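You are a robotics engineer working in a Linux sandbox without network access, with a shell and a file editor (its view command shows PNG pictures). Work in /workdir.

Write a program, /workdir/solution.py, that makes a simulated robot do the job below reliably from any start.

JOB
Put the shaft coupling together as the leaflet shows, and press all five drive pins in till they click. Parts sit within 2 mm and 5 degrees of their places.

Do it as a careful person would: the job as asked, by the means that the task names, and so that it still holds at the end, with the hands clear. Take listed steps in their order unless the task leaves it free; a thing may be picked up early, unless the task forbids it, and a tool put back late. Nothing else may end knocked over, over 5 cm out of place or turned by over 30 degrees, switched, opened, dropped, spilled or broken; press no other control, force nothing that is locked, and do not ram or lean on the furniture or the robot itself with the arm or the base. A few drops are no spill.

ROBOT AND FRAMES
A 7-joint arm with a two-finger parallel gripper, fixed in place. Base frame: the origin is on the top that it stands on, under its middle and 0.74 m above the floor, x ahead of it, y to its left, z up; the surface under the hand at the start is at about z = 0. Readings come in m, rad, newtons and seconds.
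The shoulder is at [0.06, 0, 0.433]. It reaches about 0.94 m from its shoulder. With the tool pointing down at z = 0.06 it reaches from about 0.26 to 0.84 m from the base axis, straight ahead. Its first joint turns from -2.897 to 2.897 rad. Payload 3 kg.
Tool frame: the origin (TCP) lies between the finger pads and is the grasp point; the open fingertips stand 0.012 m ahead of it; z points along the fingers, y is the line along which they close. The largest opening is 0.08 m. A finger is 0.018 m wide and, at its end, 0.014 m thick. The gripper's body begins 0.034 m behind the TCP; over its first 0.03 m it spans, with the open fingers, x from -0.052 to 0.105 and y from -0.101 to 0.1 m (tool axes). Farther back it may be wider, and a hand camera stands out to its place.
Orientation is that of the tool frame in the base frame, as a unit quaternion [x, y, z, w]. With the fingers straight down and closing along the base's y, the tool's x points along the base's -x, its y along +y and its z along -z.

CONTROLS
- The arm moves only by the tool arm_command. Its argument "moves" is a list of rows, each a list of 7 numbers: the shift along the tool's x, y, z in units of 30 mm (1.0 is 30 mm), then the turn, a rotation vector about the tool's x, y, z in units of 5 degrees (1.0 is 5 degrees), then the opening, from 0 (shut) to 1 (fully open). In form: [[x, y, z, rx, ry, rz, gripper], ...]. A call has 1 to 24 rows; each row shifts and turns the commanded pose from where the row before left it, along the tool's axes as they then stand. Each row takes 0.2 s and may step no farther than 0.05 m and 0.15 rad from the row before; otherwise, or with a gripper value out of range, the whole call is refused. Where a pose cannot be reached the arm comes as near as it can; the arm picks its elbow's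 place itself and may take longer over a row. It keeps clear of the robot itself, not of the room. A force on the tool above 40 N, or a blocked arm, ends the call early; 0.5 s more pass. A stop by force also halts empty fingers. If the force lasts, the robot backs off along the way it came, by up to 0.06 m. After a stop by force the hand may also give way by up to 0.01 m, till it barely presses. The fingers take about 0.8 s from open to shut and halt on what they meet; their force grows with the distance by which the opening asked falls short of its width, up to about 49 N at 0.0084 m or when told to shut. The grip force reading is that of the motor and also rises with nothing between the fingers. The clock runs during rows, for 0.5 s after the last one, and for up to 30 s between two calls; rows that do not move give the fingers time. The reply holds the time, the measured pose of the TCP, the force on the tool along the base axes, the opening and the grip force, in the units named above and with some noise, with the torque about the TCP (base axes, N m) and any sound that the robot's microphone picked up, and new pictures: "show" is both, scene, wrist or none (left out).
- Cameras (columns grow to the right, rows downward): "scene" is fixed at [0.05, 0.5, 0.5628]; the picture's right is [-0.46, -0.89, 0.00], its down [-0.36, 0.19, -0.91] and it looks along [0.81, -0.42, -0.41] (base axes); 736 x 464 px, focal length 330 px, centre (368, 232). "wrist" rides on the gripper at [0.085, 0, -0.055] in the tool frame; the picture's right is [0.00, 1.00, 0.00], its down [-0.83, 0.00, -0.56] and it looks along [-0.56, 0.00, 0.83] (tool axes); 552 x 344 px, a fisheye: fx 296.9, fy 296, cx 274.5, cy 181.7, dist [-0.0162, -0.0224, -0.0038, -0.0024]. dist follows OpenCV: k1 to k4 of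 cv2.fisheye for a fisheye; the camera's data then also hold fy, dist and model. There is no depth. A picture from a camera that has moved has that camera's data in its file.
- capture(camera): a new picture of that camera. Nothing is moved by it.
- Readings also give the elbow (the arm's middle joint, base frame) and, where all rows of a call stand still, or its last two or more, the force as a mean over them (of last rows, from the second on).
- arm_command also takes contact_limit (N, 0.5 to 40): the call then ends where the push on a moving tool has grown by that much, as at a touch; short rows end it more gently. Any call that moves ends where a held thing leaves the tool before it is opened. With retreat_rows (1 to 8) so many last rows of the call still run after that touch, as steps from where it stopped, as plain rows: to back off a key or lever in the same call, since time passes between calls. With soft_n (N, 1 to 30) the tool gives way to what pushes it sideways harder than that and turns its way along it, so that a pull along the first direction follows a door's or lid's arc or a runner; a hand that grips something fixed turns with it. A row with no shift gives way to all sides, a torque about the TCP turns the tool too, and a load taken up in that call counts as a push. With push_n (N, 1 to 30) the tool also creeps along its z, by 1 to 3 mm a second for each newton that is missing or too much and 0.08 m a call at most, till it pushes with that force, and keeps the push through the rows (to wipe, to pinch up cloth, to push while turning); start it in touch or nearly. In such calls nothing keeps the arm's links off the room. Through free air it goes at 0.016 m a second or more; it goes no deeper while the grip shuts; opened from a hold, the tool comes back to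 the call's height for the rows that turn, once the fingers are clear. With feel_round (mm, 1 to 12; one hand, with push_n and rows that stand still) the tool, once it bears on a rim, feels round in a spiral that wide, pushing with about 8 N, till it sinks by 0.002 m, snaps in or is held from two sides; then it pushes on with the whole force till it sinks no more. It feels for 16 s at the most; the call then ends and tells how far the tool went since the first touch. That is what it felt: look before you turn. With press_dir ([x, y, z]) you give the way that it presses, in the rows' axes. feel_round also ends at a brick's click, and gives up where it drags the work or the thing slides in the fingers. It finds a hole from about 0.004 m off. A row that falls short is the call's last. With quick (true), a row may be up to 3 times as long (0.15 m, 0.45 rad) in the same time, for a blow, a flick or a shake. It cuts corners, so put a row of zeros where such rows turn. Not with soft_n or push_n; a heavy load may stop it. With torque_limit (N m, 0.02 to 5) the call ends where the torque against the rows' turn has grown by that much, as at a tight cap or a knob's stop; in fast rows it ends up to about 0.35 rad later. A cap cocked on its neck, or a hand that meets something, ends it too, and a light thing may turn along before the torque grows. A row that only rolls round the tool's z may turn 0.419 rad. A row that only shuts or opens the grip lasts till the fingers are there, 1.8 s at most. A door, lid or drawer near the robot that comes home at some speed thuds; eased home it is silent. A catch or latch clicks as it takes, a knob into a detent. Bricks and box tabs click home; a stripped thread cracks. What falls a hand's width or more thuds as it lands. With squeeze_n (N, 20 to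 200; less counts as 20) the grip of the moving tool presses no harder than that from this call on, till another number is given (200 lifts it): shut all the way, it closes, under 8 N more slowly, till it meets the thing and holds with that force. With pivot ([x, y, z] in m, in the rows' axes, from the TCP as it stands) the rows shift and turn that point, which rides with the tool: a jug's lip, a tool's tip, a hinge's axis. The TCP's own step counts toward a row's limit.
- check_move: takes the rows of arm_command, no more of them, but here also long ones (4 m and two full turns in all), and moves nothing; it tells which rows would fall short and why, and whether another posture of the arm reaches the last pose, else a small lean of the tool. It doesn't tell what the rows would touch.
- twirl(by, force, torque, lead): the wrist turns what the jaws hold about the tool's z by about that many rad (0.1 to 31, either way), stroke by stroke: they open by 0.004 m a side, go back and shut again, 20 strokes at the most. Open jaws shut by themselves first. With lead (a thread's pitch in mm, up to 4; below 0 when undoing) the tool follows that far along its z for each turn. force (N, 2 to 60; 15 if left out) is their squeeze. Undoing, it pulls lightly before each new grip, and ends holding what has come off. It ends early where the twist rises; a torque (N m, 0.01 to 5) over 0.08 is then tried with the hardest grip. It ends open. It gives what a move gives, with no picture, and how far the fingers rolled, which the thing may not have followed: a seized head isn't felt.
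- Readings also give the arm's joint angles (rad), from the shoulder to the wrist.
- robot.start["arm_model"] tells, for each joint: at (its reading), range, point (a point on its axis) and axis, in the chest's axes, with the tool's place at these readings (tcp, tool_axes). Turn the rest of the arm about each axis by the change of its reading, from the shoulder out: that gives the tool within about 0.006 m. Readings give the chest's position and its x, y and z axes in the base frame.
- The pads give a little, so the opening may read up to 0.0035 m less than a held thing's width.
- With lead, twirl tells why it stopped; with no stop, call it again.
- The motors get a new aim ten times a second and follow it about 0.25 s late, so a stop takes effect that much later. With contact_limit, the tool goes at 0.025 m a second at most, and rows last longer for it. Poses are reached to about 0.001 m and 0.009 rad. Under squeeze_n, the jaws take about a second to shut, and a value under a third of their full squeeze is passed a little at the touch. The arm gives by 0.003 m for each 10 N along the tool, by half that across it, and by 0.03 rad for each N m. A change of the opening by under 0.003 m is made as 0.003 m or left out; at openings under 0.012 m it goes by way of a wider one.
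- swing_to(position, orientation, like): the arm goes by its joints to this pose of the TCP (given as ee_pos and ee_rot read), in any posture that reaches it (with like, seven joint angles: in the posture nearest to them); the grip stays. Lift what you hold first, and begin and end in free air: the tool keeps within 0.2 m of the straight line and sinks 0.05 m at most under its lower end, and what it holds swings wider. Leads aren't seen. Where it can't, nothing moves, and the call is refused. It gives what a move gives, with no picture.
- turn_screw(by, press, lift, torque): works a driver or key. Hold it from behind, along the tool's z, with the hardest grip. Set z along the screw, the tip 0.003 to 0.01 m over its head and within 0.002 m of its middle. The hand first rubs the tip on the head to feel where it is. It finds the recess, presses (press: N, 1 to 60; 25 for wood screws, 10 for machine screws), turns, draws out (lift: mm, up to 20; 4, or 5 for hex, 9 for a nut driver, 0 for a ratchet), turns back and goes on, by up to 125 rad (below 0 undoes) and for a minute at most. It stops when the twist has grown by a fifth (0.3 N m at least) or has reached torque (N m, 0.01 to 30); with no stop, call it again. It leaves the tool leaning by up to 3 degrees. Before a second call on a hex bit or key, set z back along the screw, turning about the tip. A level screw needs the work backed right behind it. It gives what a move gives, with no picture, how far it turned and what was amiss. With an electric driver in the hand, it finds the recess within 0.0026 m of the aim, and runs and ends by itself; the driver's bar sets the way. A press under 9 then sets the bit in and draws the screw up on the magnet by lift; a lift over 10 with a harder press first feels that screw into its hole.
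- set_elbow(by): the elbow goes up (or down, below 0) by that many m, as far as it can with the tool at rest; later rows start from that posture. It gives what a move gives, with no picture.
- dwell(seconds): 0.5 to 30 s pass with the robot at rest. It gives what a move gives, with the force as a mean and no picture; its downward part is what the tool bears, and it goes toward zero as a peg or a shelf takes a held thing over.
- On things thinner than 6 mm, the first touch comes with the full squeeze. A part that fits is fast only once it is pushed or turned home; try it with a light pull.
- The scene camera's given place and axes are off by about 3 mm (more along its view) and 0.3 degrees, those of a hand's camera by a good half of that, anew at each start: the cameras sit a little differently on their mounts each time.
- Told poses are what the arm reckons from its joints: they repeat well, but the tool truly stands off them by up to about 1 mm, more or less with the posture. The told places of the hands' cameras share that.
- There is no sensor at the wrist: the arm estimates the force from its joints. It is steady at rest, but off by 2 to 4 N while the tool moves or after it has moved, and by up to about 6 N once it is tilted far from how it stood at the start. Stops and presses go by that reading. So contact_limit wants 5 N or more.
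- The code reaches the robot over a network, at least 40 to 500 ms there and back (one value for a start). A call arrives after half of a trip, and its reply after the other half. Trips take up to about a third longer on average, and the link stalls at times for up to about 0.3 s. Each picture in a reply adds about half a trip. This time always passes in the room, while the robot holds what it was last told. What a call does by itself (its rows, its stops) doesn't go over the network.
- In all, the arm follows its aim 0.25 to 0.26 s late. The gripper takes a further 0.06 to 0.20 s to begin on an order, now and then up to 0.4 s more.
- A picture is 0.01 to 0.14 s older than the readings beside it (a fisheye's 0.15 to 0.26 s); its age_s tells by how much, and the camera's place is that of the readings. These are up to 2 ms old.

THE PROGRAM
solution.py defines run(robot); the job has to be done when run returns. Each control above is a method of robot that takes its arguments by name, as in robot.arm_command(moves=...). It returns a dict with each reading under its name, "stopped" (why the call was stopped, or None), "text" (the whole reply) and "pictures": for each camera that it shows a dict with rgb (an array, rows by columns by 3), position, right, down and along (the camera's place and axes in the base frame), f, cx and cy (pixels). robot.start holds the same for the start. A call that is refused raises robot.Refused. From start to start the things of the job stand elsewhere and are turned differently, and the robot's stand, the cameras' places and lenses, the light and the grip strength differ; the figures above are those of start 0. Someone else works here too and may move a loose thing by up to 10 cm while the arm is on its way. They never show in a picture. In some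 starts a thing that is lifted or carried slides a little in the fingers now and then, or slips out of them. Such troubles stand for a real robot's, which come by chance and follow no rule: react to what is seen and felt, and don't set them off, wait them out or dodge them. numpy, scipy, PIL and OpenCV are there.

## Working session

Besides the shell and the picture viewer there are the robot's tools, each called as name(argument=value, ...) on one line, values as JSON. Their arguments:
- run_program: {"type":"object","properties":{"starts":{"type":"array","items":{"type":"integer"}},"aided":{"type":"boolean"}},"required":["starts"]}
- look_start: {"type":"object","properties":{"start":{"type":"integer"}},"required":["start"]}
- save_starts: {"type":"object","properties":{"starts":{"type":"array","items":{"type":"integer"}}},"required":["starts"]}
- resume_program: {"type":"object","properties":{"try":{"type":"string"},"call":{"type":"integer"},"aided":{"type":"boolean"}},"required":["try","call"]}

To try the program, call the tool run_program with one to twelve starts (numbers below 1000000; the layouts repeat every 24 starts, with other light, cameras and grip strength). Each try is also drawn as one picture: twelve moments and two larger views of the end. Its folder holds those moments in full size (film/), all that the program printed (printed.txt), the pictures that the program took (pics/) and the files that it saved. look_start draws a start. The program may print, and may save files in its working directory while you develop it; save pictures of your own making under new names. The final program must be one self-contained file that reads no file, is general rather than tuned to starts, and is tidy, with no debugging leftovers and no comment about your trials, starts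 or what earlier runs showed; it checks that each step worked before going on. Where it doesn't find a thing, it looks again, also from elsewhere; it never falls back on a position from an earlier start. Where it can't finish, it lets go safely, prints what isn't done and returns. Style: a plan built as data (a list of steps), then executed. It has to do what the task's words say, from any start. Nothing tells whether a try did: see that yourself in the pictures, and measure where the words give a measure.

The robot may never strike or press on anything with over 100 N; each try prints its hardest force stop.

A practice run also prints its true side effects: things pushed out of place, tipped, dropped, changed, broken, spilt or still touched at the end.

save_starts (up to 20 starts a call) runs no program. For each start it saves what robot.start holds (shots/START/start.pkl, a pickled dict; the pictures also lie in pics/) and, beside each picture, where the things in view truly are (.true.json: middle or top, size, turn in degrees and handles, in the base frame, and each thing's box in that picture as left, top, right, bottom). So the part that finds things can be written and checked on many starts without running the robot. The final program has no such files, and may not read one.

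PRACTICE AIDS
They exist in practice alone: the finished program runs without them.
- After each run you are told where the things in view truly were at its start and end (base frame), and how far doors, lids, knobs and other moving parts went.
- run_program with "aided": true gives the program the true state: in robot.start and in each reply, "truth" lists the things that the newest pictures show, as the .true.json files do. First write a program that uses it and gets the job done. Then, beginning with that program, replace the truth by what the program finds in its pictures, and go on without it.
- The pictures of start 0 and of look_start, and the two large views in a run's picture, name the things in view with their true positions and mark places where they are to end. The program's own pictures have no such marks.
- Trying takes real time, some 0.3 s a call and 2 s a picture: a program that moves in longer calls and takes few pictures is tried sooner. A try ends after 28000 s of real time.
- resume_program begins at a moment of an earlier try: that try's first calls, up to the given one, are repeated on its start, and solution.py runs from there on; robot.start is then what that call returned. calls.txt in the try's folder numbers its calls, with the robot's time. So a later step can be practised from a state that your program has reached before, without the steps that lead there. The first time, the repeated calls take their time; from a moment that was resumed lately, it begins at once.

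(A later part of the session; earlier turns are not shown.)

```bash
cd /workdir; cat src/40_find.py; cat dev/debug.py dev/resume.py dev/common.py build.sh
```

```text
# ---------------------------------------------------------------------------------------------
# Finding things: colour patterns, tried wherever their colour shows in pictures from high up
# ---------------------------------------------------------------------------------------------

@dataclass
class Pattern:
    kind: str
    colour: str             # class of the points inside
    inside: np.ndarray      # in the frame of the thing's spot
    border: str             # class that the points outside have ("+...") or lack ("-...")
    outside: np.ndarray
    yaws: np.ndarray
    spacing: float          # between the places tried
    needs: float            # least score
    rest: np.ndarray = field(default_factory=lambda: np.eye(4))   # the thing's pose on its spot
    tries: int = 5          # how many of the best places are refined

    @property
    def height(self):
        return self.inside[:, 2].mean()

    def raised(self, level):
        return replace(self, inside=self.inside + level * UP, outside=self.outside + level * UP,
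                       rest=shift(z=level) @ self.rest)


def side_view(kind):
    """Points inside and around a lying part."""
    shape, inside, outside = SHAPES[kind], [], []
    for radius, z0, z1, _ in shape.drums:
        heights = np.linspace(z0 + 0.002, z1 - 0.002, max(int((z1 - z0) / 0.004), 1))
        inside.append(lattice([0], np.array([-1, 0, 1]) * (radius - 0.0028), heights))
        outside.append(lattice([0], np.array([-1, 1]) * (radius + 0.0035), heights))
    outside.append(lattice([0], [-0.004, 0, 0.004], [-0.005, shape.length + 0.005]))
    return [apply(laid_down(kind), np.vstack(points)) for points in (inside, outside)]


def round_pattern(kind, colour, inside, outside, needs, spacing=0.004):
    border = "-grey" if colour in ("pale", "dull") else "-" + colour
    return Pattern(kind, colour, np.vstack(inside), border, outside, np.zeros(1), spacing, needs)


def lying_pattern(kind, colour, needs):
    inside, outside = side_view(kind)
    return Pattern(kind, colour, inside, "-" + colour, outside, np.arange(0, 360, 15) * DEG, 0.004, needs,
                   laid_down(kind))


def leaflet_pattern():
    def on_sheet(ys, heights):
        return np.array([[z * LEAFLET_RUN / LEAFLET_HEIGHT, y, z] for y in ys for z in heights])
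    across, edge = np.linspace(-0.2, 0.2, 13), LEAFLET_HALF_WIDTH
    inside = [on_sheet(across, [0.004, 0.01]), on_sheet([-edge + 0.005, edge - 0.005], np.linspace(0.01, 0.12, 8))]
    outside = [lattice([-0.004, -0.012], across, [0]), on_sheet([-edge - 0.006, edge + 0.006], np.linspace(0, 0.06, 8))]
    return Pattern("leaflet", "pale", np.vstack(inside), "+wood", np.vstack(outside), None, 0.012, 0.5)


PATTERNS = {
    "leaflet": leaflet_pattern(),
    "steel": round_pattern("steel", "dull", [ring(0.053, STEEL_TOP, 20), ring(0.025, STEEL_TOP, 10)],
                           ring(0.063, 0.040, 20), 0.5, 0.007),
    "alloy": round_pattern("alloy", "pale", [ring(0.052, FLANGE, 20), ring(0.030, FLANGE, 10)],
                           ring(0.061, 0.008, 20), 0.5, 0.007),
    "block": Pattern("block", "bore", np.vstack([ring(0.003, BLOCK_TOP, 4, centre=c) for c in BLOCK_HOLES]), "+wood",
                     np.vstack([ring(0.012, BLOCK_TOP, 6, centre=c) for c in BLOCK_HOLES]),
                     np.arange(0, 180, 3) * DEG, 0.004, 0.55, tries=30),
    "plug": round_pattern("plug", "brass", [ring(0.017, 0.021, 12), ring(0.007, 0.036, 6)], ring(0.028, 0.02, 12), 0.6),
    "bush": round_pattern("bush", "orange", [ring(0.0085, 0.018, 12)], ring(0.018, 0.011, 12), 0.5, 0.003),
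    "pin": lying_pattern("pin", "black", 0.5),
    "lying plug": lying_pattern("plug", "brass", 0.6),
    "lying bush": lying_pattern("bush", "orange", 0.5),
}


def shows_top(thing, view):
    """Whether an upright part's colour shows where its top face would be."""
    face = apply(thing.pose, ring(0.8 * thing.shape.drums[-1][0], thing.shape.length, 16))
    colour = "dull" if thing.kind == "pin" else PATTERNS[thing.kind].colour     # a pin's head is shiny
    return sample(view.classes[colour], view.project(face)).mean() > 0.6


class Search:
    """Finds things in a set of views; what has been found is blanked out for the later searches."""

    def __init__(self, views):
        self.views, self.masks = views, [view.clear.copy() for view in views]
        self.blank(STAND.skin(), 4)
        self.blank(np.vstack([ring(0.12, z, 12, centre=(0.05, 0.0)) for z in (0.1, 0.25)]), 4)

    def blank(self, points, margin=1):
        for view, mask in zip(self.views, self.masks):
            view.cover(mask, points, margin)

    def scores(self, pattern, spots):
        """For each (x, y, yaw): how well the pattern fits, near and steep views counting most."""
        points = apply(spot(*spots.T), np.vstack([pattern.inside, pattern.outside]))
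        count = len(pattern.inside)
        match, weight = np.zeros(points.shape[:2]), np.zeros(points.shape[:2])
        for view, mask in zip(self.views, self.masks):
            steep = view.eye[2] / np.hypot(view.eye[2], np.linalg.norm(spots[:, :2] - view.eye[:2], axis=1))
            near = steep > 0.55
            if near.any():
                pixels = view.project(points[near])
                seen = sample(mask, pixels) * steep[near, None] ** 6
                border = sample(view.classes[pattern.border[1:]], pixels[:, count:])
                match[near] += seen * np.hstack([sample(view.classes[pattern.colour], pixels[:, :count]),
                                                 border if pattern.border[0] == "+" else 1 - border])
                weight[near] += seen
        known = np.minimum(weight / 0.03, 1)
        agree = known * match / np.maximum(weight, 1e-9)
        inside, outside = [(agree[:, part].sum(1) + unseen * (1 - known[:, part]).sum(1)) / known[:, part].shape[1]
                           for part, unseen in ((slice(0, count), 0.3), (slice(count, None), 0.6))]
        return inside + outside - 1

    def seeds(self, pattern):
        """Places (x, y, yaw) worth trying."""
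        found = []
        for view, mask in zip(self.views, self.masks):
            likely = (view.classes[pattern.colour] > 0.5) & (mask > 0)
            if pattern.yaws is None:
                likely &= cv2.dilate(view.classes["wood"], np.ones((5, 5))) > 0.5
            pixels = view.pixels[likely]
            places = view.on_plane(pixels, 0.0 if pattern.yaws is None else pattern.height)
            yaws = np.zeros(len(pixels))
            if pattern.yaws is None:    # an edge towards the wood: it faces the way that the wood lies
                wood = cv2.GaussianBlur(view.classes["wood"], (0, 0), 5)
                slope = np.stack(np.gradient(wood)[::-1], -1)[likely]
                slope /= np.linalg.norm(slope, axis=1, keepdims=True) + 1e-9
                yaws = heading(view.on_plane(pixels + slope[:, ::-1] * [1, -1], 0.0) - places) + np.pi / 2
                yaws += np.pi * (np.cos(yaws - heading(view.on_plane(pixels - slope, 0.0) - places)) < 0)
            near = np.linalg.norm(places[:, :2] - view.eye[:2], axis=1) < 1.3 * view.eye[2]
            found.append(np.column_stack([places[:, :2], yaws])[near])
        found = np.vstack(found)
        if pattern.kind in ("steel", "alloy", "bush", "plug") and len(found):    # their middles are hollow
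            radius = np.linalg.norm(pattern.inside[:, :2], axis=1).min()
            found = np.vstack([found[::3] + offset for offset in ring(radius, 0, 4)] + [found])
        found = found[np.unique(np.round(found[:, :2] / pattern.spacing), axis=0, return_index=True)[1]]
        if pattern.yaws is None:
            return found
        return (found[:, None] + lattice([0], [0], pattern.yaws)).reshape(-1, 3)

    def climb(self, pattern, place):
        size = np.linalg.norm(pattern.inside[:, :2], axis=1).max()
        turning = pattern.yaws is None or len(pattern.yaws) > 1
        steps = lattice([0, -1, 1], [0, -1, 1], [0, -1 / size, 1 / size] if turning else [0])
        for stride in pattern.spacing * np.array([1, 1, 0.5, 0.5, 0.5, 0.25, 0.25, 0.12, 0.12]):
            scores = self.scores(pattern, place + steps * stride)
            place = place + steps[scores.argmax()] * stride
        return scores.max(), place

    def find(self, pattern, most, allowed=lambda places: np.ones(len(places), bool)):
        """The poses of up to so many finds, the best first."""
        if most <= 0:
            return []
        seeds = self.seeds(pattern)
        seeds = seeds[allowed(seeds[:, :2])]
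        finds = []
        while len(seeds) and len(finds) < most:
            scores = np.concatenate([self.scores(pattern, seeds[i:i + 4000]) for i in range(0, len(seeds), 4000)])
            order = np.argsort(-scores)[:(scores > pattern.needs - 0.35).sum()][:4000]
            if not len(order):
                break
            seeds = seeds[order]
            score, place = max((self.climb(pattern, seed) for seed in seeds[:pattern.tries]), key=lambda pair: pair[0])
            if score < pattern.needs:
                break
            pose = spot(*place) @ pattern.rest
            skin = LEAFLET_SKIN if pattern.kind == "leaflet" else SHAPES[pattern.kind].skin()
            self.blank(apply(pose, skin), 3 if pattern.kind == "bush" else 1)   # a bush's fringe could pass for another
            finds.append(pose)
            seeds = seeds[np.linalg.norm(seeds[:, :2] - place[:2], axis=1) > 0.011]
        return finds

    def seen_as_wood(self, points):
        """For each point: whether a view sees wood behind it, and whether any view sees it at all."""
        wood, seen = np.zeros(points.shape[:-1], bool), np.zeros(points.shape[:-1], bool)
        for view, mask in zip(self.views, self.masks):
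            pixels = view.project(points)
            steep = np.linalg.norm(points[..., :2] - view.eye[:2], axis=-1) < 1.7 * (view.eye[2] - points[..., 2])
            here = steep & (sample(mask, pixels) > 0.99)
            wood |= here & (sample(view.classes["wood"], pixels) > 0.5)
            seen |= here
        return wood, seen


def find_under_flange(kind, views, steel, known):
    """The pose of a part beside the steel half's hub, whose colour shows past the known things; None if none does."""
    search, shape = Search(views), SHAPES[kind]
    for thing in known:
        for part in [Shape(drums=[drum]) for drum in thing.shape.drums] or [thing.shape]:
            search.blank(apply(thing.pose, part.skin(40)), 2)
    evidence = [mask * (3 * view.classes[PATTERNS[kind].colour] - 2) for view, mask in zip(views, search.masks)]
    body = np.vstack([ring(0.75 * radius, z, 6) for radius, z0, z1, _ in shape.drums
                      for z in np.linspace(z0 + 0.002, z1 - 0.002, int((z1 - z0) / 0.01) + 1)])

    def best(places, rest):
        points = apply(spot(*places.T) @ rest, body)
        scores = sum(sample(image, view.project(points)).mean(1) for view, image in zip(views, evidence))
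        scores[distance_to(steel.shape, apply(inverse(steel.pose), points)).min(1) < 0] = -np.inf
        return scores.max(), places[scores.argmax()]

    places = np.vstack([ring(radius, 0, 72, centre=steel.pose[:2, 3]) for radius in np.arange(0.037, 0.068, 0.004)])
    finds = []
    for rest, yaws in [(laid_down(kind), 24)] + [(np.eye(4), 1)] * (kind == "bush"):
        for yaw in np.arange(yaws) * 15 * DEG:
            score, place = best(places + yaw * UP, rest)
            for stride in (0.002, 0.001, 0.001):
                score, place = best(place + stride * lattice([0, -1, 1], [0, -1, 1], [0, -50, 50]), rest)
            finds.append((score, spot(*place) @ rest))
    score, pose = max(finds, key=lambda find: find[0])
    return pose if score > 0.1 else None


CELL, MAP_REACH = 0.005, 1.15
FLOOR_GRID = lattice(*[np.arange(-MAP_REACH, MAP_REACH, CELL)] * 2, [0]).reshape(round(2 * MAP_REACH / CELL), -1, 3)


def map_lookup(grid, places):
    index = np.clip(np.round((places + MAP_REACH) / CELL).astype(int), 0, len(grid) - 1)
    return grid[index[..., 0], index[..., 1]]


def bench_map(search):
    """For each cell of the map, how far it lies inside the bench's edge."""
    wood = cv2.morphologyEx(search.seen_as_wood(FLOOR_GRID)[0].astype(np.uint8), cv2.MORPH_OPEN, np.ones((9, 9)))
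    contours = cv2.findContours(wood, cv2.RETR_EXTERNAL, cv2.CHAIN_APPROX_SIMPLE)[0]
    if not contours:
        raise Setback("no bench top in sight")
    bench = np.zeros_like(wood)
    cv2.fillConvexPoly(bench, cv2.convexHull(max(contours, key=cv2.contourArea)), 1)
    return cv2.distanceTransform(bench, cv2.DIST_L2, 5) * CELL


def clutter(search, inland):
    """Whatever else stands on the bench, as posts (x, y, height): each ends where wood shows behind it."""
    wood, seen = search.seen_as_wood(FLOOR_GRID)
    covered = cv2.morphologyEx((seen & ~wood & (inland > 0.015)).astype(np.uint8), cv2.MORPH_OPEN, np.ones((2, 2)))
    cells = FLOOR_GRID[covered > 0]
    if not len(cells):
        return np.zeros((0, 3))
    levels = np.arange(0.015, 0.26, 0.015)
    free = search.seen_as_wood(cells[:, None] + lattice([0], [0], levels))[0]
    cells[:, 2] = np.where(free.any(1), levels[free.argmax(1)], levels[-1])
    cells = cells[np.argsort(-cells[:, 2])]
    return cells[np.unique(np.round(cells[:, :2] / 0.02), axis=0, return_index=True)[1]]


# ===== development tracing (not part of the final program) =====
import pickle as _pk, time as _time, traceback as _tb
np.set_printoptions(precision=2, suppress=True, linewidth=200)
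_T0 = _time.time(); _LOG = []; _JOB = []; _NV = [0]
_KIND = {'steel': 'steel', 'alloy': 'alloy', 'centr': 'plug', 'buffe': 'bush', 'drive': 'pin', 'pin b': 'block'}
_OUT = open('trace.txt', 'w'); _ALL = open('all.txt', 'w')
def _say(*a):
    print(f"[{_JOB[0].arm.reading['time']:.0f}]", *a, file=_OUT, flush=True)
def _tilt(T): return np.degrees(np.arcsin(np.clip(T[2, 0], -1, 1)))
_fit0 = fit; _QUIET = [False]
def fit(thing, views, others, doubt, axes=np.eye(3), search=None, mount_error=None):
    pose, sup = _fit0(thing, views, others, doubt, axes, search, mount_error)
    t = Thing(thing.kind, pose); tr = ''
    c = [x for x in getattr(views[-1], 'truth', None) or [] if _KIND.get(x['name'][:5]) == thing.kind]
    if c:
        x = min(c, key=lambda x: np.linalg.norm(t.middle - x['centre'])); tr = f"TRUE-ERR {(t.middle - x['centre']) * 1000}"
        if thing.kind in ('steel', 'alloy'): tr += f" yaw {wrap(t.yaw - x['yaw'] * DEG) / DEG:.1f}"
    import sys; who = sys._getframe(1).f_code.co_name
    if who == 'refined': who = 'fit_level'; _QUIET[0] = search[0] == 0.012 and thing.kind in ('bush', 'plug', 'pin')
    else: _QUIET[0] = False
    if _QUIET[0]: return pose, sup
    rv = Rotation.from_matrix(pose[:3, :3] @ thing.pose[:3, :3].T).as_rotvec() @ axes / DEG
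    _say(f"  {who} {thing.kind} v{views[-1].number} sup {sup:.2f} d {(t.middle - thing.middle) @ axes * 1000} r {rv}", tr, '' if mount_error is None else f'mount {mount_error[:3] * 1000} {mount_error[3:] / DEG}')
    _LOG.append(('fit', who, thing.kind, thing.pose.copy(), [v.number for v in views], [(o.kind, o.pose.copy(), o is thing.host) for o in others], list(doubt), axes, search, pose.copy(), sup))
    return pose, sup
_pic0 = Arm.picture
def _picture(self):
    p = _pic0(self); _NV[0] += 1; p['number'] = _NV[0]; p['truth'] = self.reading.get('truth')
    q = dict(p); q['rgb'] = cv2.imencode('.png', p['rgb'])[1]
    _LOG.append(('pic', _NV[0], q, self.tool, self.opening, _JOB[0].wood, _JOB[0].mount_error.copy())); return p
Arm.picture = _picture
_view0 = View.__init__
def _view(self, picture, *a):
    _view0(self, picture, *a); self.number = picture['number']; self.truth = picture['truth']
View.__init__ = _view
_call0 = Arm.call
def _call(self, control, **k):
    try: r = _call0(self, control, **k)
    except Refusal as e: _say('    REFUSED', str(e)[:80], self.joints, np.array(k.get('like', []))); raise
    rd = self.reading
    print(f"[{rd['time']:.1f}]", control, len(k.get('moves', [])), {a: b for a, b in k.items() if a not in ('moves', 'position', 'orientation', 'like')}, 'at', np.array(rd['ee_pos']) * 1000, 'F', rd['ft_force'], 'T', rd['ft_torque'], 'o', rd['opening'], 'q', self.joints, (r or '')[:60], file=_ALL, flush=True)
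    odd = [l for l in rd['text'].split('\n') if 'heard' in l or 'reach' in l or 'short' in l]
    if r or odd: _say('   ', control, 'STOP' if r else '', (r or '').replace('the force on the tool changed by as much as was asked','TOUCH').split('; the commanded')[0], odd, 'F', rd['ft_force'], 'at', np.array(rd['ee_pos']) * 1000)
    if control == 'swing_to' and np.abs(self.joints - k['like']).max() > 0.15: _say('    swing posture', np.array(k['like']), '->', self.joints)
    return r
Arm.call = _call
def _wrap(cls, name, before=None, after=None):
    f = getattr(cls, name)
    def g(self, *a, **k):
        if before: before(self, *a, **k)
        t0 = _time.process_time()
        try: r = f(self, *a, **k)
        except Setback as e:
            if not getattr(e, 'told', 0): _say('!! SETBACK in', name, e); e.told = 1
            raise
        if after: after(self, r, _time.process_time() - t0, *a, **k)
        return r
    setattr(cls, name, g)
_init0 = Job.__init__
def _init(self, robot): _init0(self, robot); _JOB[:] = [self]; _LOG.append(('start', {k: v for k, v in robot.start.items() if k != 'pictures'}))
Job.__init__ = _init
def _mapped(s, r, dt, *a):
    _say(f'map {dt:.0f}s', ' '.join(f'{t.kind}{"L" * int(t.lying)}({t.middle[0]:.3f},{t.middle[1]:.3f})' for t in s.bench.things if not t.slot), 'posts', len(s.bench.posts), 'leaflet', s.bench.leaflet is not None)
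    _LOG.append(('map', [(t.kind, t.pose.copy()) for t in s.bench.things], s.bench.leaflet, s.bench.posts, s.bench.inland.astype(np.float16)))
_wrap(Job, 'read_map', after=_mapped)
_wrap(Planner, 'next_transfer', after=lambda s, t, dt, *a: t and _say(f'PLAN w{t.grip.width * 1000:.0f} {t.thing.kind} at {t.thing.middle * 1000} -> {t.slot.host.kind + str(t.slot.hole) if t.slot.host else "bench"} cost {t.cost:.1f} ({t.pick.cost:.1f},{t.place.cost:.1f}) tilts {_tilt(t.pick.work):.0f},{_tilt(t.place.work):.0f} q {t.pick.joints} {t.place.joints} {dt:.1f}s'))
_wrap(Planner, 'way', after=lambda s, w, dt, *a: len(w) > 1 and _say('   vias', len(w) - 1, f'{dt:.1f}s'))
_wrap(Job, 'insert', after=lambda s, r, dt, work, way_in, *o: _say('  insert', r, f'way {way_in * 1000:.1f} off', (s.arm.tool - work)[:3, 3] * 1000, 'F', s.arm.reading['ft_force']))
_wrap(Job, 'pick', after=lambda s, r, dt, t: _say('  pick', r, s.arm.opening))
_wrap(Job, 'push_down', after=lambda s, r, dt, *a: _say('  push', r))
for _n in ('seat', 'press', 'survey', 'study_steel', 'recover', 'move_clear'): _wrap(Job, _n)
_wrap(Job, 'take_stock', after=lambda s, r, dt, kind, v: _say('  stock', kind, [t.slot.hole for t in r]))
_wrap(Job, 'search_on_top_of', after=lambda s, r, dt, st, kind: [_say('  ON TOP', t.kind, t.middle) for t in s.bench.all(kind) if not t.slot and t.middle[2] > .026])
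_wrap(Job, 'best_fit', after=lambda s, r, dt, t, v, g, *a: len(g) > 3 and _say(f'  ANY REST {t.kind} v{v[0].number} sup {r[1]:.2f}', Thing(t.kind, r[0]).middle * 1000, r[0][:3, 2]))
_wrap(Planner, 'drag', after=lambda s, r, dt, t: _say(f'DRAG {t.kind} at {t.middle * 1000} cost {r[0].cost:.1f} tilt {_tilt(r[1]):.0f} opening {r[2]:.3f}'))
_wrap(Job, 'draw_out', after=lambda s, r, dt, t: _say('  drawn to', t.middle * 1000))
_wrap(Planner, 'shove', after=lambda s, r, dt, st, t: _say(f'SHOVE off {t.kind} at {t.middle * 1000} cost {r[0].cost:.1f} tilt {_tilt(r[1]):.0f} step {r[2][:3, 3] * 1000} {dt:.0f}s'))
_wrap(Job, 'look_under', after=lambda s, r, dt: _say('  low views', [v.number for v in r]))
_wrap(Job, 'uncover', after=lambda s, r, dt, k: _say('  uncover', r, s.steel.pose[:3, 3] * 1000))
_RESUME = None
_carry0 = carry_out
def carry_out(job, step):
    n = PLAN.index(step); b = job.bench
    if _RESUME and n < _RESUME[1]: return True
    if _RESUME and n == _RESUME[1]:
        d = [e[2] for e in _pk.load(open(_RESUME[0], 'rb')) if e[:2] == ('state', n)][0]
        b.things = [Thing(k, p, None, dn) for k, p, dn, _ in d['things']]
        for t, (_, _, _, sl) in zip(b.things, d['things']): t.slot = sl and Slot(sl[0], b.things[sl[1]], *sl[2:])
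        b.leaflet, b.posts, b.inland = d['leaflet'], d['posts'], d['inland'].astype(float); job.steel = b.all('steel')[0]
        job.wood, job.mount_error, job.surveys, job.arm.jaws = d['wood'], d['mount'], d['surveys'], d['jaws']; job.pressed = [b.things[i] for i in d['pressed']]
    if job.steel and job.held is None:
        ix = {id(t): i for i, t in enumerate(b.things)}
        _LOG.append(('state', n, dict(things=[(t.kind, t.pose.copy(), t.done, t.slot and (t.slot.local, ix[id(t.host)], t.slot.hole, t.slot.depth, t.slot.lift)) for t in b.things], leaflet=b.leaflet, posts=b.posts,
            inland=b.inland.astype(np.float16), wood=job.wood, mount=job.mount_error.copy(), surveys=job.surveys, jaws=job.arm.jaws, pressed=[ix[id(t)] for t in job.pressed], time=job.arm.reading['time'], joints=job.arm.joints)))
    _say('STEP', n, step.words)
    if _RESUME and n >= _RESUME[2]: raise SystemExit
    return _carry0(job, step)
_run0 = run
def run(robot):
    if _RESUME: robot.start = {**[e[1] for e in _pk.load(open(_RESUME[0], 'rb')) if e[0] == 'start'][0], **robot.start}
    try: _run0(robot)
    except SystemExit: pass
    except Exception: _say(_tb.format_exc()); print(_tb.format_exc()[-600:])
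    finally:
        _say('END cpu', round(_time.process_time()), 'real', round(_time.time() - _T0)); _pk.dump(_LOG, open('log.pkl', 'wb'))
"""python dev/resume.py TRY STEP [ENDSTEP] [extra.py]: dev build that resumes; prints the call number"""
import sys,pickle,subprocess,glob
d=glob.glob(f'/workdir/runs/{sys.argv[1]}*')[0]; n=int(sys.argv[2]); end=int(sys.argv[3]) if sys.argv[3:] else 99
t=[e[2]['time'] for e in pickle.load(open(d+'/log.pkl','rb')) if e[:2]==('state',n)][0]
call=min((abs(float(l.split()[1])-t),int(l.split()[0])) for l in open(d+'/calls.txt'))
subprocess.run(['./build.sh','dev'],cwd='/workdir')
open('/workdir/solution.py','a').write(f"\n_RESUME = ({d+'/log.pkl'!r}, {n}, {end})\n"+''.join(open(f).read() for f in sys.argv[4:]))
print(d.split('/')[-1],'call',call)
import sys; sys.path.insert(0,'/workdir/dev')
from load import *
import numpy as np, cv2
np.set_printoptions(precision=2,suppress=True,linewidth=200)
NAMES={'leaflet':'shaft','steel':'steel','alloy':'alloy','block':'pin b','plug':'centr','bush':'buffe','pin':'drive'}
KIND={v:k for k,v in NAMES.items()}
def campose(p):
    C=np.eye(4); C[:3,3]=p['position']; u,_,v=np.linalg.svd(np.array([p['right'],p['down'],p['along']]).T); C[:3,:3]=u@v; return C
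def mount(st):
    from scipy.spatial.transform import Rotation
    T=np.eye(4); T[:3,3]=st['ee_pos']; T[:3,:3]=Rotation.from_quat(st['ee_rot']).as_matrix()
    return np.linalg.inv(T)@campose(st['pictures']['wrist'])
def overlay(m,view,things,others=(),scale=3,box=None,col=(0,255,0)):
    im=cv2.resize(view.rgb[...,::-1].copy(),None,fx=scale,fy=scale,interpolation=cv2.INTER_CUBIC); allp=[]
    for t in things:
        e=m.Edges(view,t,[o for o in others if o is not t],3); allp.append(e.pixels)
        for p in e.pixels: cv2.circle(im,tuple(np.round((p+.5)*scale-.5).astype(int).tolist()),0,col,-1)
    if box:
        c=(np.vstack(allp).mean(0)*scale).astype(int) if len(np.vstack(allp)) else np.array(im.shape[1::-1])//2
        x=np.clip(c[0]-box//2,0,im.shape[1]-box); y=np.clip(c[1]-box//2,0,im.shape[0]-box); im=im[y:y+box,x:x+box]
    return im
def sheet(ims,n,name='pics/a.png'):
    ims=list(ims)
    while len(ims)%n: ims.append(ims[0]*0)
    cv2.imwrite('/workdir/'+name,np.vstack([np.hstack(ims[i:i+n]) for i in range(0,len(ims),n)]))
class FakeRobot:
    class Refused(Exception): pass
def load_job(m,s):
    st,things,leaf,posts,inland=pickle.load(open(f'/workdir/dev/maps/map{s}.pkl','rb')); r=FakeRobot(); r.start=st; j=m.Job(r); b=j.bench
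    b.things=[m.Thing(k,p) for k,p in things]; b.leaflet,b.posts,b.inland=leaf,posts,inland; j.steel=b.all('steel')[0]; return j
def draw_map(m,things,leaf,posts,S=520,label=''):
    im=np.full((int(1.0*S),int(1.25*S),3),255,np.uint8); px=lambda p:(int((0.8-p[1])*S),int((1.0-p[0])*S))
    col={'pin':(0,0,0),'bush':(0,100,255),'plug':(0,180,200),'block':(60,140,60),'steel':(90,90,90),'alloy':(190,190,190)}
    for k,pose in things:
        sh=m.SHAPES[k]
        for part in [m.Shape(drums=[d]) for d in sh.drums] or [sh]:
            cv2.fillConvexPoly(im,cv2.convexHull(np.array([px(p) for p in m.apply(pose,part.skin())])),col[k])
    if leaf is not None: cv2.polylines(im,[cv2.convexHull(np.array([px(p) for p in m.apply(leaf,m.LEAFLET_SKIN)]))],True,(255,0,0))
    for c in posts: cv2.circle(im,px(c),int(.015*S),(0,255-int(c[2]*1000),255),1)
    cv2.polylines(im,[cv2.convexHull(np.array([px(p) for p in m.STAND.skin()]))],True,(0,0,0)); cv2.putText(im,label,(5,20),0,.7,(0,0,0)); im[0]=im[:,0]=0
    return im
class Log:
    def __init__(s,m,run):
        s.m=m; s.L=pickle.load(open(glob.glob(f'/workdir/runs/{run}*/log.pkl')[-1],'rb')); s.pics={e[1]:e for e in s.L if e[0]=='pic'}; s.fits=[e for e in s.L if e[0]=='fit']
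        last=s.pics[max(s.pics)]; s.wood,s.mount=last[5],last[6]; s.cache={}
    def view(s,n):
        if n not in s.cache:
            e=s.pics[n]; p=dict(e[2]); p['rgb']=cv2.imdecode(p['rgb'],1); v=s.m.View(p,e[3],e[4],s.wood if e[5] is None else e[5],s.mount); v.truth=p['truth']; s.cache[n]=v
        return s.cache[n]
    def case(s,f,pose=None):
        m=s.m; others=[m.Thing(k,p) for k,p,h in f[5]]; host=[o for o,x in zip(others,f[5]) if x[2]]
        return m.Thing(f[2],f[3] if pose is None else pose,m.Slot(np.eye(4),host[0]) if host else None),[s.view(n) for n in f[4]],others
    def find(s,who,n,kind=None): return [f for f in s.fits if f[1]==who and f[4][-1]==n and kind in(None,f[2])]
def dots(m,view,things,others,scale,box,cols=((0,255,0),(255,0,255))):
    im=cv2.resize(np.clip(view.rgb[...,::-1]*(110/np.median(view.rgb[...,1])),0,255).astype(np.uint8),None,fx=scale,fy=scale,interpolation=cv2.INTER_CUBIC); allp=[]
    for t,col in zip(things,cols):
        e=m.Edges(view,t,others,3); allp.append(e.pixels)
        for p in e.pixels: cv2.circle(im,tuple(np.round((p+.5)*scale-.5).astype(int).tolist()),1,col,-1)
    a=np.vstack(allp); c=((a.max(0)+a.min(0))/2*scale).astype(int) if len(a) else np.array(im.shape[1::-1])//2
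    x=np.clip(c[0]-box//2,0,im.shape[1]-box); y=np.clip(c[1]-box//2,0,im.shape[0]-box); return im[y:y+box,x:x+box]
def job_from_log(m,L,e):
    r=FakeRobot(); r.start=L.L[0][1]; j=m.Job(r); b=j.bench
    b.things=[m.Thing(k,p) for k,p in e[1]]; b.leaflet,b.posts,b.inland=e[2],e[3],e[4].astype(float); j.steel=b.all('steel')[0]; return j
def job_at(m,L,n=None,entry=None):
    """job in the state at the start of plan step n (or of the last one)"""
    d=[e[2] for e in L.L if e[0]=='state' and n in(None,e[1])][-1]
    r=FakeRobot(); r.start=dict(L.L[0][1]); r.start['joint angles']=list(d['joints']); j=m.Job(r); b=j.bench
    b.things=[m.Thing(k,p,None,dn) for k,p,dn,_ in d['things']]
    for t,(_,_,_,sl) in zip(b.things,d['things']): t.slot=sl and m.Slot(sl[0],b.things[sl[1]],*sl[2:])
    b.leaflet,b.posts,b.inland=d['leaflet'],d['posts'],d['inland'].astype(float); j.steel=b.all('steel')[0]; j.pressed=[b.things[i] for i in d['pressed']]
    return j
#!/bin/sh
# ./build.sh [dev]  -> solution.py (dev: with tracing to trace.txt / log.pkl in the try's folder)
cd /workdir && cat src/*.py > solution.py && if [ "$1" = dev ]; then cat dev/debug.py >> solution.py; fi && python -m py_compile solution.py && rm -rf __pycache__
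```

View /workdir/runs/037_start98/film.png

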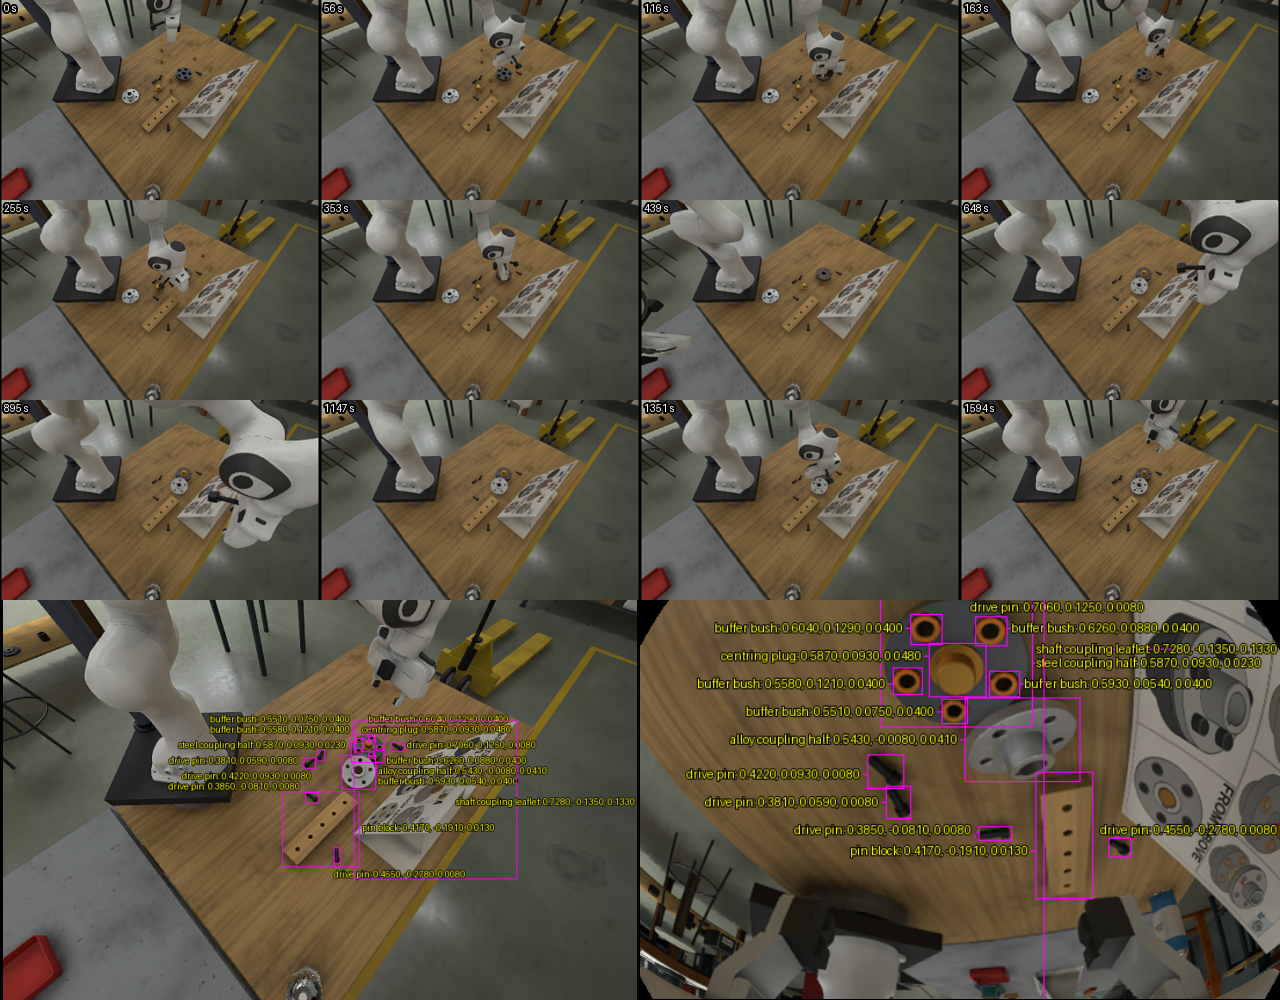

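View /workdir/runs/037_start101/film.png

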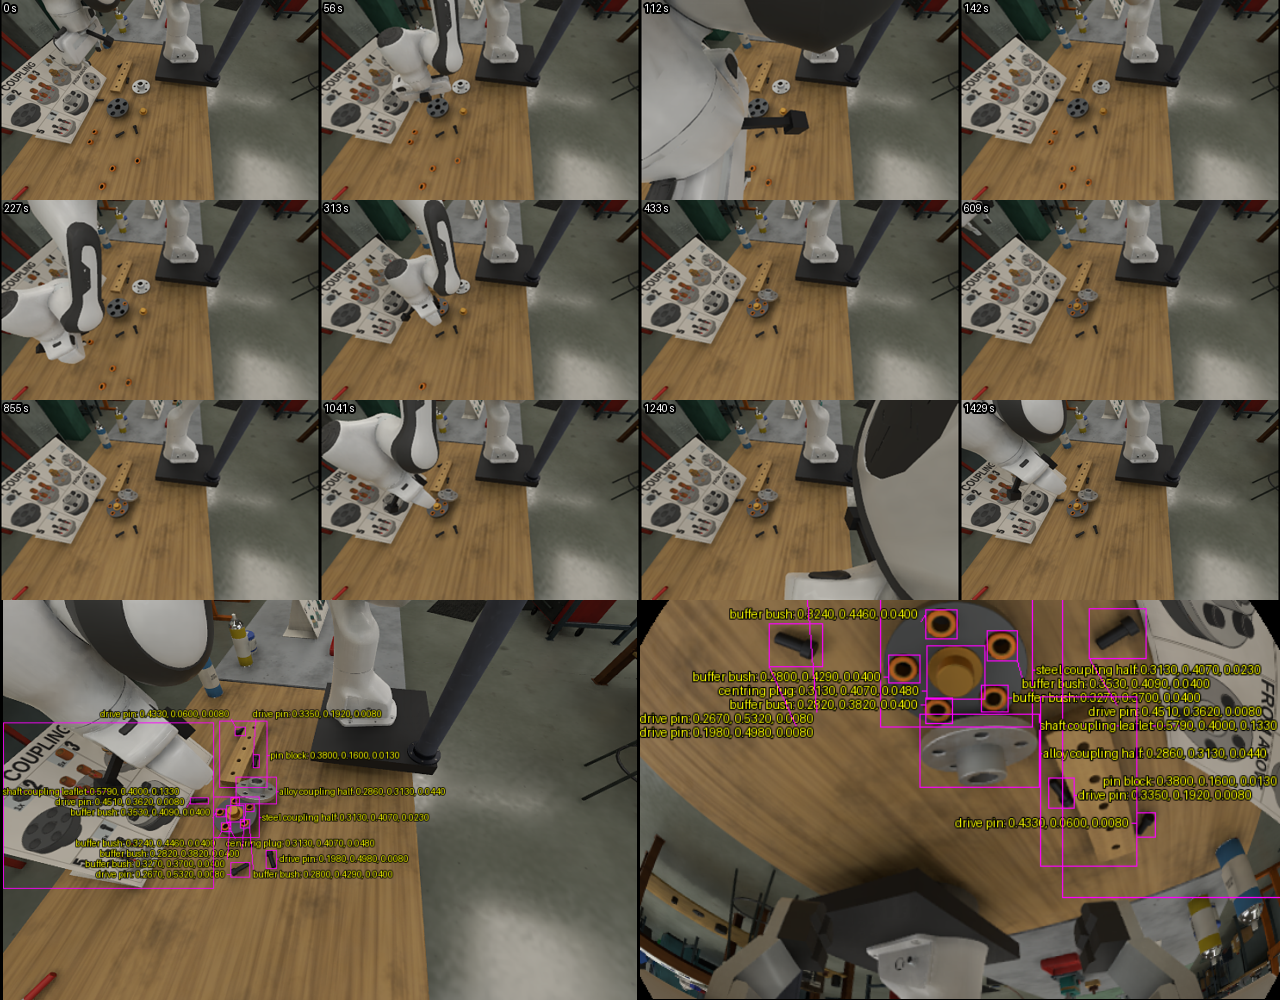

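```bash
cd /workdir; for s in 96 98 101; do echo == $s; ls runs/037_start$s; cat runs/037_start$s/printed.txt; wc -l runs/037_start$s/calls.txt; done; head -30 runs/037_start98/calls.txt
```

```text
== 96
calls.txt
film.png
printed.txt
solution.py
put bush 4 into a pocket: the bush isn't where it was
put bush 5 into a pocket: the bush doesn't get to its place
put bush 5 into a pocket: the bush doesn't get to its place
put bush 5 into a pocket: the bush doesn't get to its place
put bush 5 into a pocket: the bush doesn't get to its place
put bush 5 into a pocket: the bush doesn't get to its place
put bush 5 into a pocket: the bush doesn't get to its place
put bush 5 into a pocket: the bush doesn't get to its place
put bush 5 into a pocket: the bush doesn't get to its place
put bush 5 into a pocket: the bush doesn't get to its place
Not done: put bush 5 into a pocket; put the plug into the bore; put the alloy half on, keyway over keyway; set pin 1 into its hole; press pin 1 till it clicks; set pin 2 into its hole; press pin 2 till it clicks; set pin 3 into its hole; press pin 3 till it clicks; set pin 4 into its hole; press pin 4 till it clicks; set pin 5 into its hole; press pin 5 till it clicks; move clear
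1245 runs/037_start96/calls.txt
== 98
calls.txt
film.png
printed.txt
solution.py
put bush 3 into a pocket: the bush isn't between the fingers
put the plug into the bore: the arm was stopped: the held thing left the tool; the commanded pose is now the measured one
put the alloy half on, keyway over keyway: the alloy isn't between the fingers
put the alloy half on, keyway over keyway: no alloy in sight
put the alloy half on, keyway over keyway: no alloy in sight
put the alloy half on, keyway over keyway: the alloy isn't where it was
put the alloy half on, keyway over keyway: no alloy in sight
put the alloy half on, keyway over keyway: no alloy in sight
put the alloy half on, keyway over keyway: the alloy isn't where it was
put the alloy half on, keyway over keyway: no alloy in sight
put the alloy half on, keyway over keyway: no alloy in sight
Not done: put the alloy half on, keyway over keyway; set pin 1 into its hole; press pin 1 till it clicks; set pin 2 into its hole; press pin 2 till it clicks; set pin 3 into its hole; press pin 3 till it clicks; set pin 4 into its hole; press pin 4 till it clicks; set pin 5 into its hole; press pin 5 till it clicks; move clear
548 runs/037_start98/calls.txt
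== 101
calls.txt
film.png
printed.txt
solution.py
put bush 1 into a pocket: the bush isn't between the fingers
put the alloy half on, keyway over keyway: the arm was stopped: the held thing left the tool; the commanded pose is now the measured one
put the alloy half on, keyway over keyway: the alloy isn't where it was
put the alloy half on, keyway over keyway: no alloy in sight
put the alloy half on, keyway over keyway: no alloy in sight
put the alloy half on, keyway over keyway: the alloy isn't where it was
put the alloy half on, keyway over keyway: no alloy in sight
put the alloy half on, keyway over keyway: no alloy in sight
put the alloy half on, keyway over keyway: the alloy isn't where it was
put the alloy half on, keyway over keyway: no alloy in sight
Not done: put the alloy half on, keyway over keyway; set pin 1 into its hole; press pin 1 till it clicks; set pin 2 into its hole; press pin 2 till it clicks; set pin 3 into its hole; press pin 3 till it clicks; set pin 4 into its hole; press pin 4 till it clicks; set pin 5 into its hole; press pin 5 till it clicks; move clear
468 runs/037_start101/calls.txt
1 1.9 s arm_command
2 5.3 s swing_to
3 7.0 s arm_command
4 9.9 s swing_to
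5 11.6 s arm_command
6 14.5 s swing_to
7 16.2 s arm_command
8 18.4 s swing_to
9 19.3 s arm_command
10 22.1 s swing_to
11 23.0 s arm_command
12 25.8 s swing_to
13 26.7 s arm_command
14 29.4 s swing_to
15 30.3 s arm_command
16 50.2 s swing_to
17 51.1 s arm_command
18 53.5 s swing_to
19 55.7 s swing_to
20 56.6 s arm_command
21 59.0 s swing_to
22 61.3 s swing_to
23 63.4 s swing_to
24 65.5 s swing_to
25 66.4 s arm_command
26 95.6 s arm_command
27 96.9 s swing_to
28 97.8 s arm_command
29 100.5 s arm_command
30 101.8 s arm_command
```

```bash
cd /workdir; for d in runs/02[1-7]_* runs/030_* runs/037_*; do f=$d/printed.txt; [ -f $f ] && grep -v "^The coupling\|^Not done" $f | sed "s|^|$(basename $d) |" ; done | cut -c1-170 > /tmp/setbacks.txt; wc -l /tmp/setbacks.txt; grep "alloy half on" /tmp/setbacks.txt; ls -d runs/02[1-7]_* runs/030_* runs/037_* | wc -l; sed 's/^[^ ]* //; s/[0-9]//g' /tmp/setbacks.txt | sort | uniq -c | sort -rn | head -40
```

```text
279 /tmp/setbacks.txt
021_start51 put the alloy half on, keyway over keyway: the arm was stopped: stopped in row 3: the held thing left the tool; the commanded pose is now the measured one
024_start26 put the alloy half on, keyway over keyway: dropped on purpose
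024_start30 put the alloy half on, keyway over keyway: dropped on purpose
024_start36 put the alloy half on, keyway over keyway: dropped on purpose
024_start36 put the alloy half on, keyway over keyway: the alloy doesn't go in
024_start45 put the alloy half on, keyway over keyway: dropped on purpose
025_start33 put the alloy half on, keyway over keyway: dropped on purpose
025_start33 put the alloy half on, keyway over keyway: no alloy in sight
025_start33 put the alloy half on, keyway over keyway: no alloy in sight
025_start33 put the alloy half on, keyway over keyway: the alloy isn't where it was
025_start33 put the alloy half on, keyway over keyway: no alloy in sight
025_start33 put the alloy half on, keyway over keyway: no alloy in sight
025_start41 put the alloy half on, keyway over keyway: dropped on purpose
025_start41 put the alloy half on, keyway over keyway: no alloy in sight
025_start41 put the alloy half on, keyway over keyway: no alloy in sight
025_start41 put the alloy half on, keyway over keyway: no alloy in sight
025_start41 put the alloy half on, keyway over keyway: no alloy in sight
025_start41 put the alloy half on, keyway over keyway: no alloy in sight
027_start84 put the alloy half on, keyway over keyway: the arm was stopped: stopped in row 3: the held thing left the tool; the commanded pose is now the measured one
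037_start101 put the alloy half on, keyway over keyway: the arm was stopped: the held thing left the tool; the commanded pose is now the measured one
037_start101 put the alloy half on, keyway over keyway: the alloy isn't where it was
037_start101 put the alloy half on, keyway over keyway: no alloy in sight
037_start101 put the alloy half on, keyway over keyway: no alloy in sight
037_start101 put the alloy half on, keyway over keyway: the alloy isn't where it was
037_start101 put the alloy half on, keyway over keyway: no alloy in sight
037_start101 put the alloy half on, keyway over keyway: no alloy in sight
037_start101 put the alloy half on, keyway over keyway: the alloy isn't where it was
037_start101 put the alloy half on, keyway over keyway: no alloy in sight
037_start98 put the alloy half on, keyway over keyway: the alloy isn't between the fingers
037_start98 put the alloy half on, keyway over keyway: no alloy in sight
037_start98 put the alloy half on, keyway over keyway: no alloy in sight
037_start98 put the alloy half on, keyway over keyway: the alloy isn't where it was
037_start98 put the alloy half on, keyway over keyway: no alloy in sight
037_start98 put the alloy half on, keyway over keyway: no alloy in sight
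037_start98 put the alloy half on, keyway over keyway: the alloy isn't where it was
037_start98 put the alloy half on, keyway over keyway: no alloy in sight
037_start98 put the alloy half on, keyway over keyway: no alloy in sight
78
     28 put bush  into a pocket: dropped on purpose
     25 set pin  into its hole: the arm was stopped: the held thing left the tool; the commanded pose is now the measured one
     24 set pin  into its hole: the arm was stopped: stopped in row : the held thing left the tool; the commanded pose is now the measured one
     20 put the alloy half on, keyway over keyway: no alloy in sight
     16 put the plug into the bore: dropped on purpose
     12 set pin  into its hole: dropped on purpose
     12 put bush  into a pocket: no way to take a bush to its place
     10 set pin  into its hole: no pin in sight
      9 put bush  into a pocket: the bush doesn't get to its place
      8   File "solution.py", line , in __init__
      7 set pin  into its hole: no way to get hold of the pin
      6 put the alloy half on, keyway over keyway: the alloy isn't where it was
      6 put the alloy half on, keyway over keyway: dropped on purpose
      6 put bush  into a pocket: the bush isn't where it was
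      6 put bush  into a pocket: the bush isn't between the fingers
      5 set pin  into its hole: the pin isn't where it was
      5 put the plug into the bore: the plug isn't where it was
      5 put bush  into a pocket: no bush in sight
      4 ~~~~~^^^^^^^^^^^^^^^^^^^^^^
      4 set pin  into its hole: the arm was stopped: stopped in row : the force on the tool changed by as much as was asked; the commanded pose now lies on the row'
      4 put the plug into the bore: the plug doesn't go in
      4 put bush  into a pocket: the arm was stopped: the held thing left the tool; the commanded pose is now the measured one
      4 KeyError: 'arm_model'
      4   File "solution.py", line , in make_room
      4     self.bench, self.arm, self.kinematics = bench, arm, Kinematics(arm.reading)
      4     model, chest, origin = start["arm_model"], np.array(start["chest axes"]), np.array(start["chest position"])
      4     later = Planner(self.bench.plus(Thing("alloy", self.open_slots("alloy")[].pose)), self.arm)
      4                            ~~~~~^^^^^^^^^^^^^
      4                                                         ~~~~~~~~~~^^^^^^^^^^^^^
      4 
      3 put bush  into a pocket: the bush doesn't show in its place
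      2 set pin  into its hole: the pin isn't between the fingers
      2 set pin  into its hole: the pin doesn't go in
      2 put the plug into the bore: the arm was stopped: the held thing left the tool; the commanded pose is now the measured one
      2 put the plug into the bore: the arm was stopped: stopped in row : the held thing left the tool; the commanded pose is now the measured one
      2 put the alloy half on, keyway over keyway: the arm was stopped: stopped in row : the held thing left the tool; the commanded pose is now the measured one
      2 put bush  into a pocket: the steel isn't where it was
      2 put bush  into a pocket: the arm was stopped: stopped in row : the held thing left the tool; the commanded pose is now the measured one
      1 set pin  into its hole: the pin doesn't show between the fingers
      1 put the alloy half on, keyway over keyway: the arm was stopped: the held thing left the tool; the commanded pose is now the measured one
```

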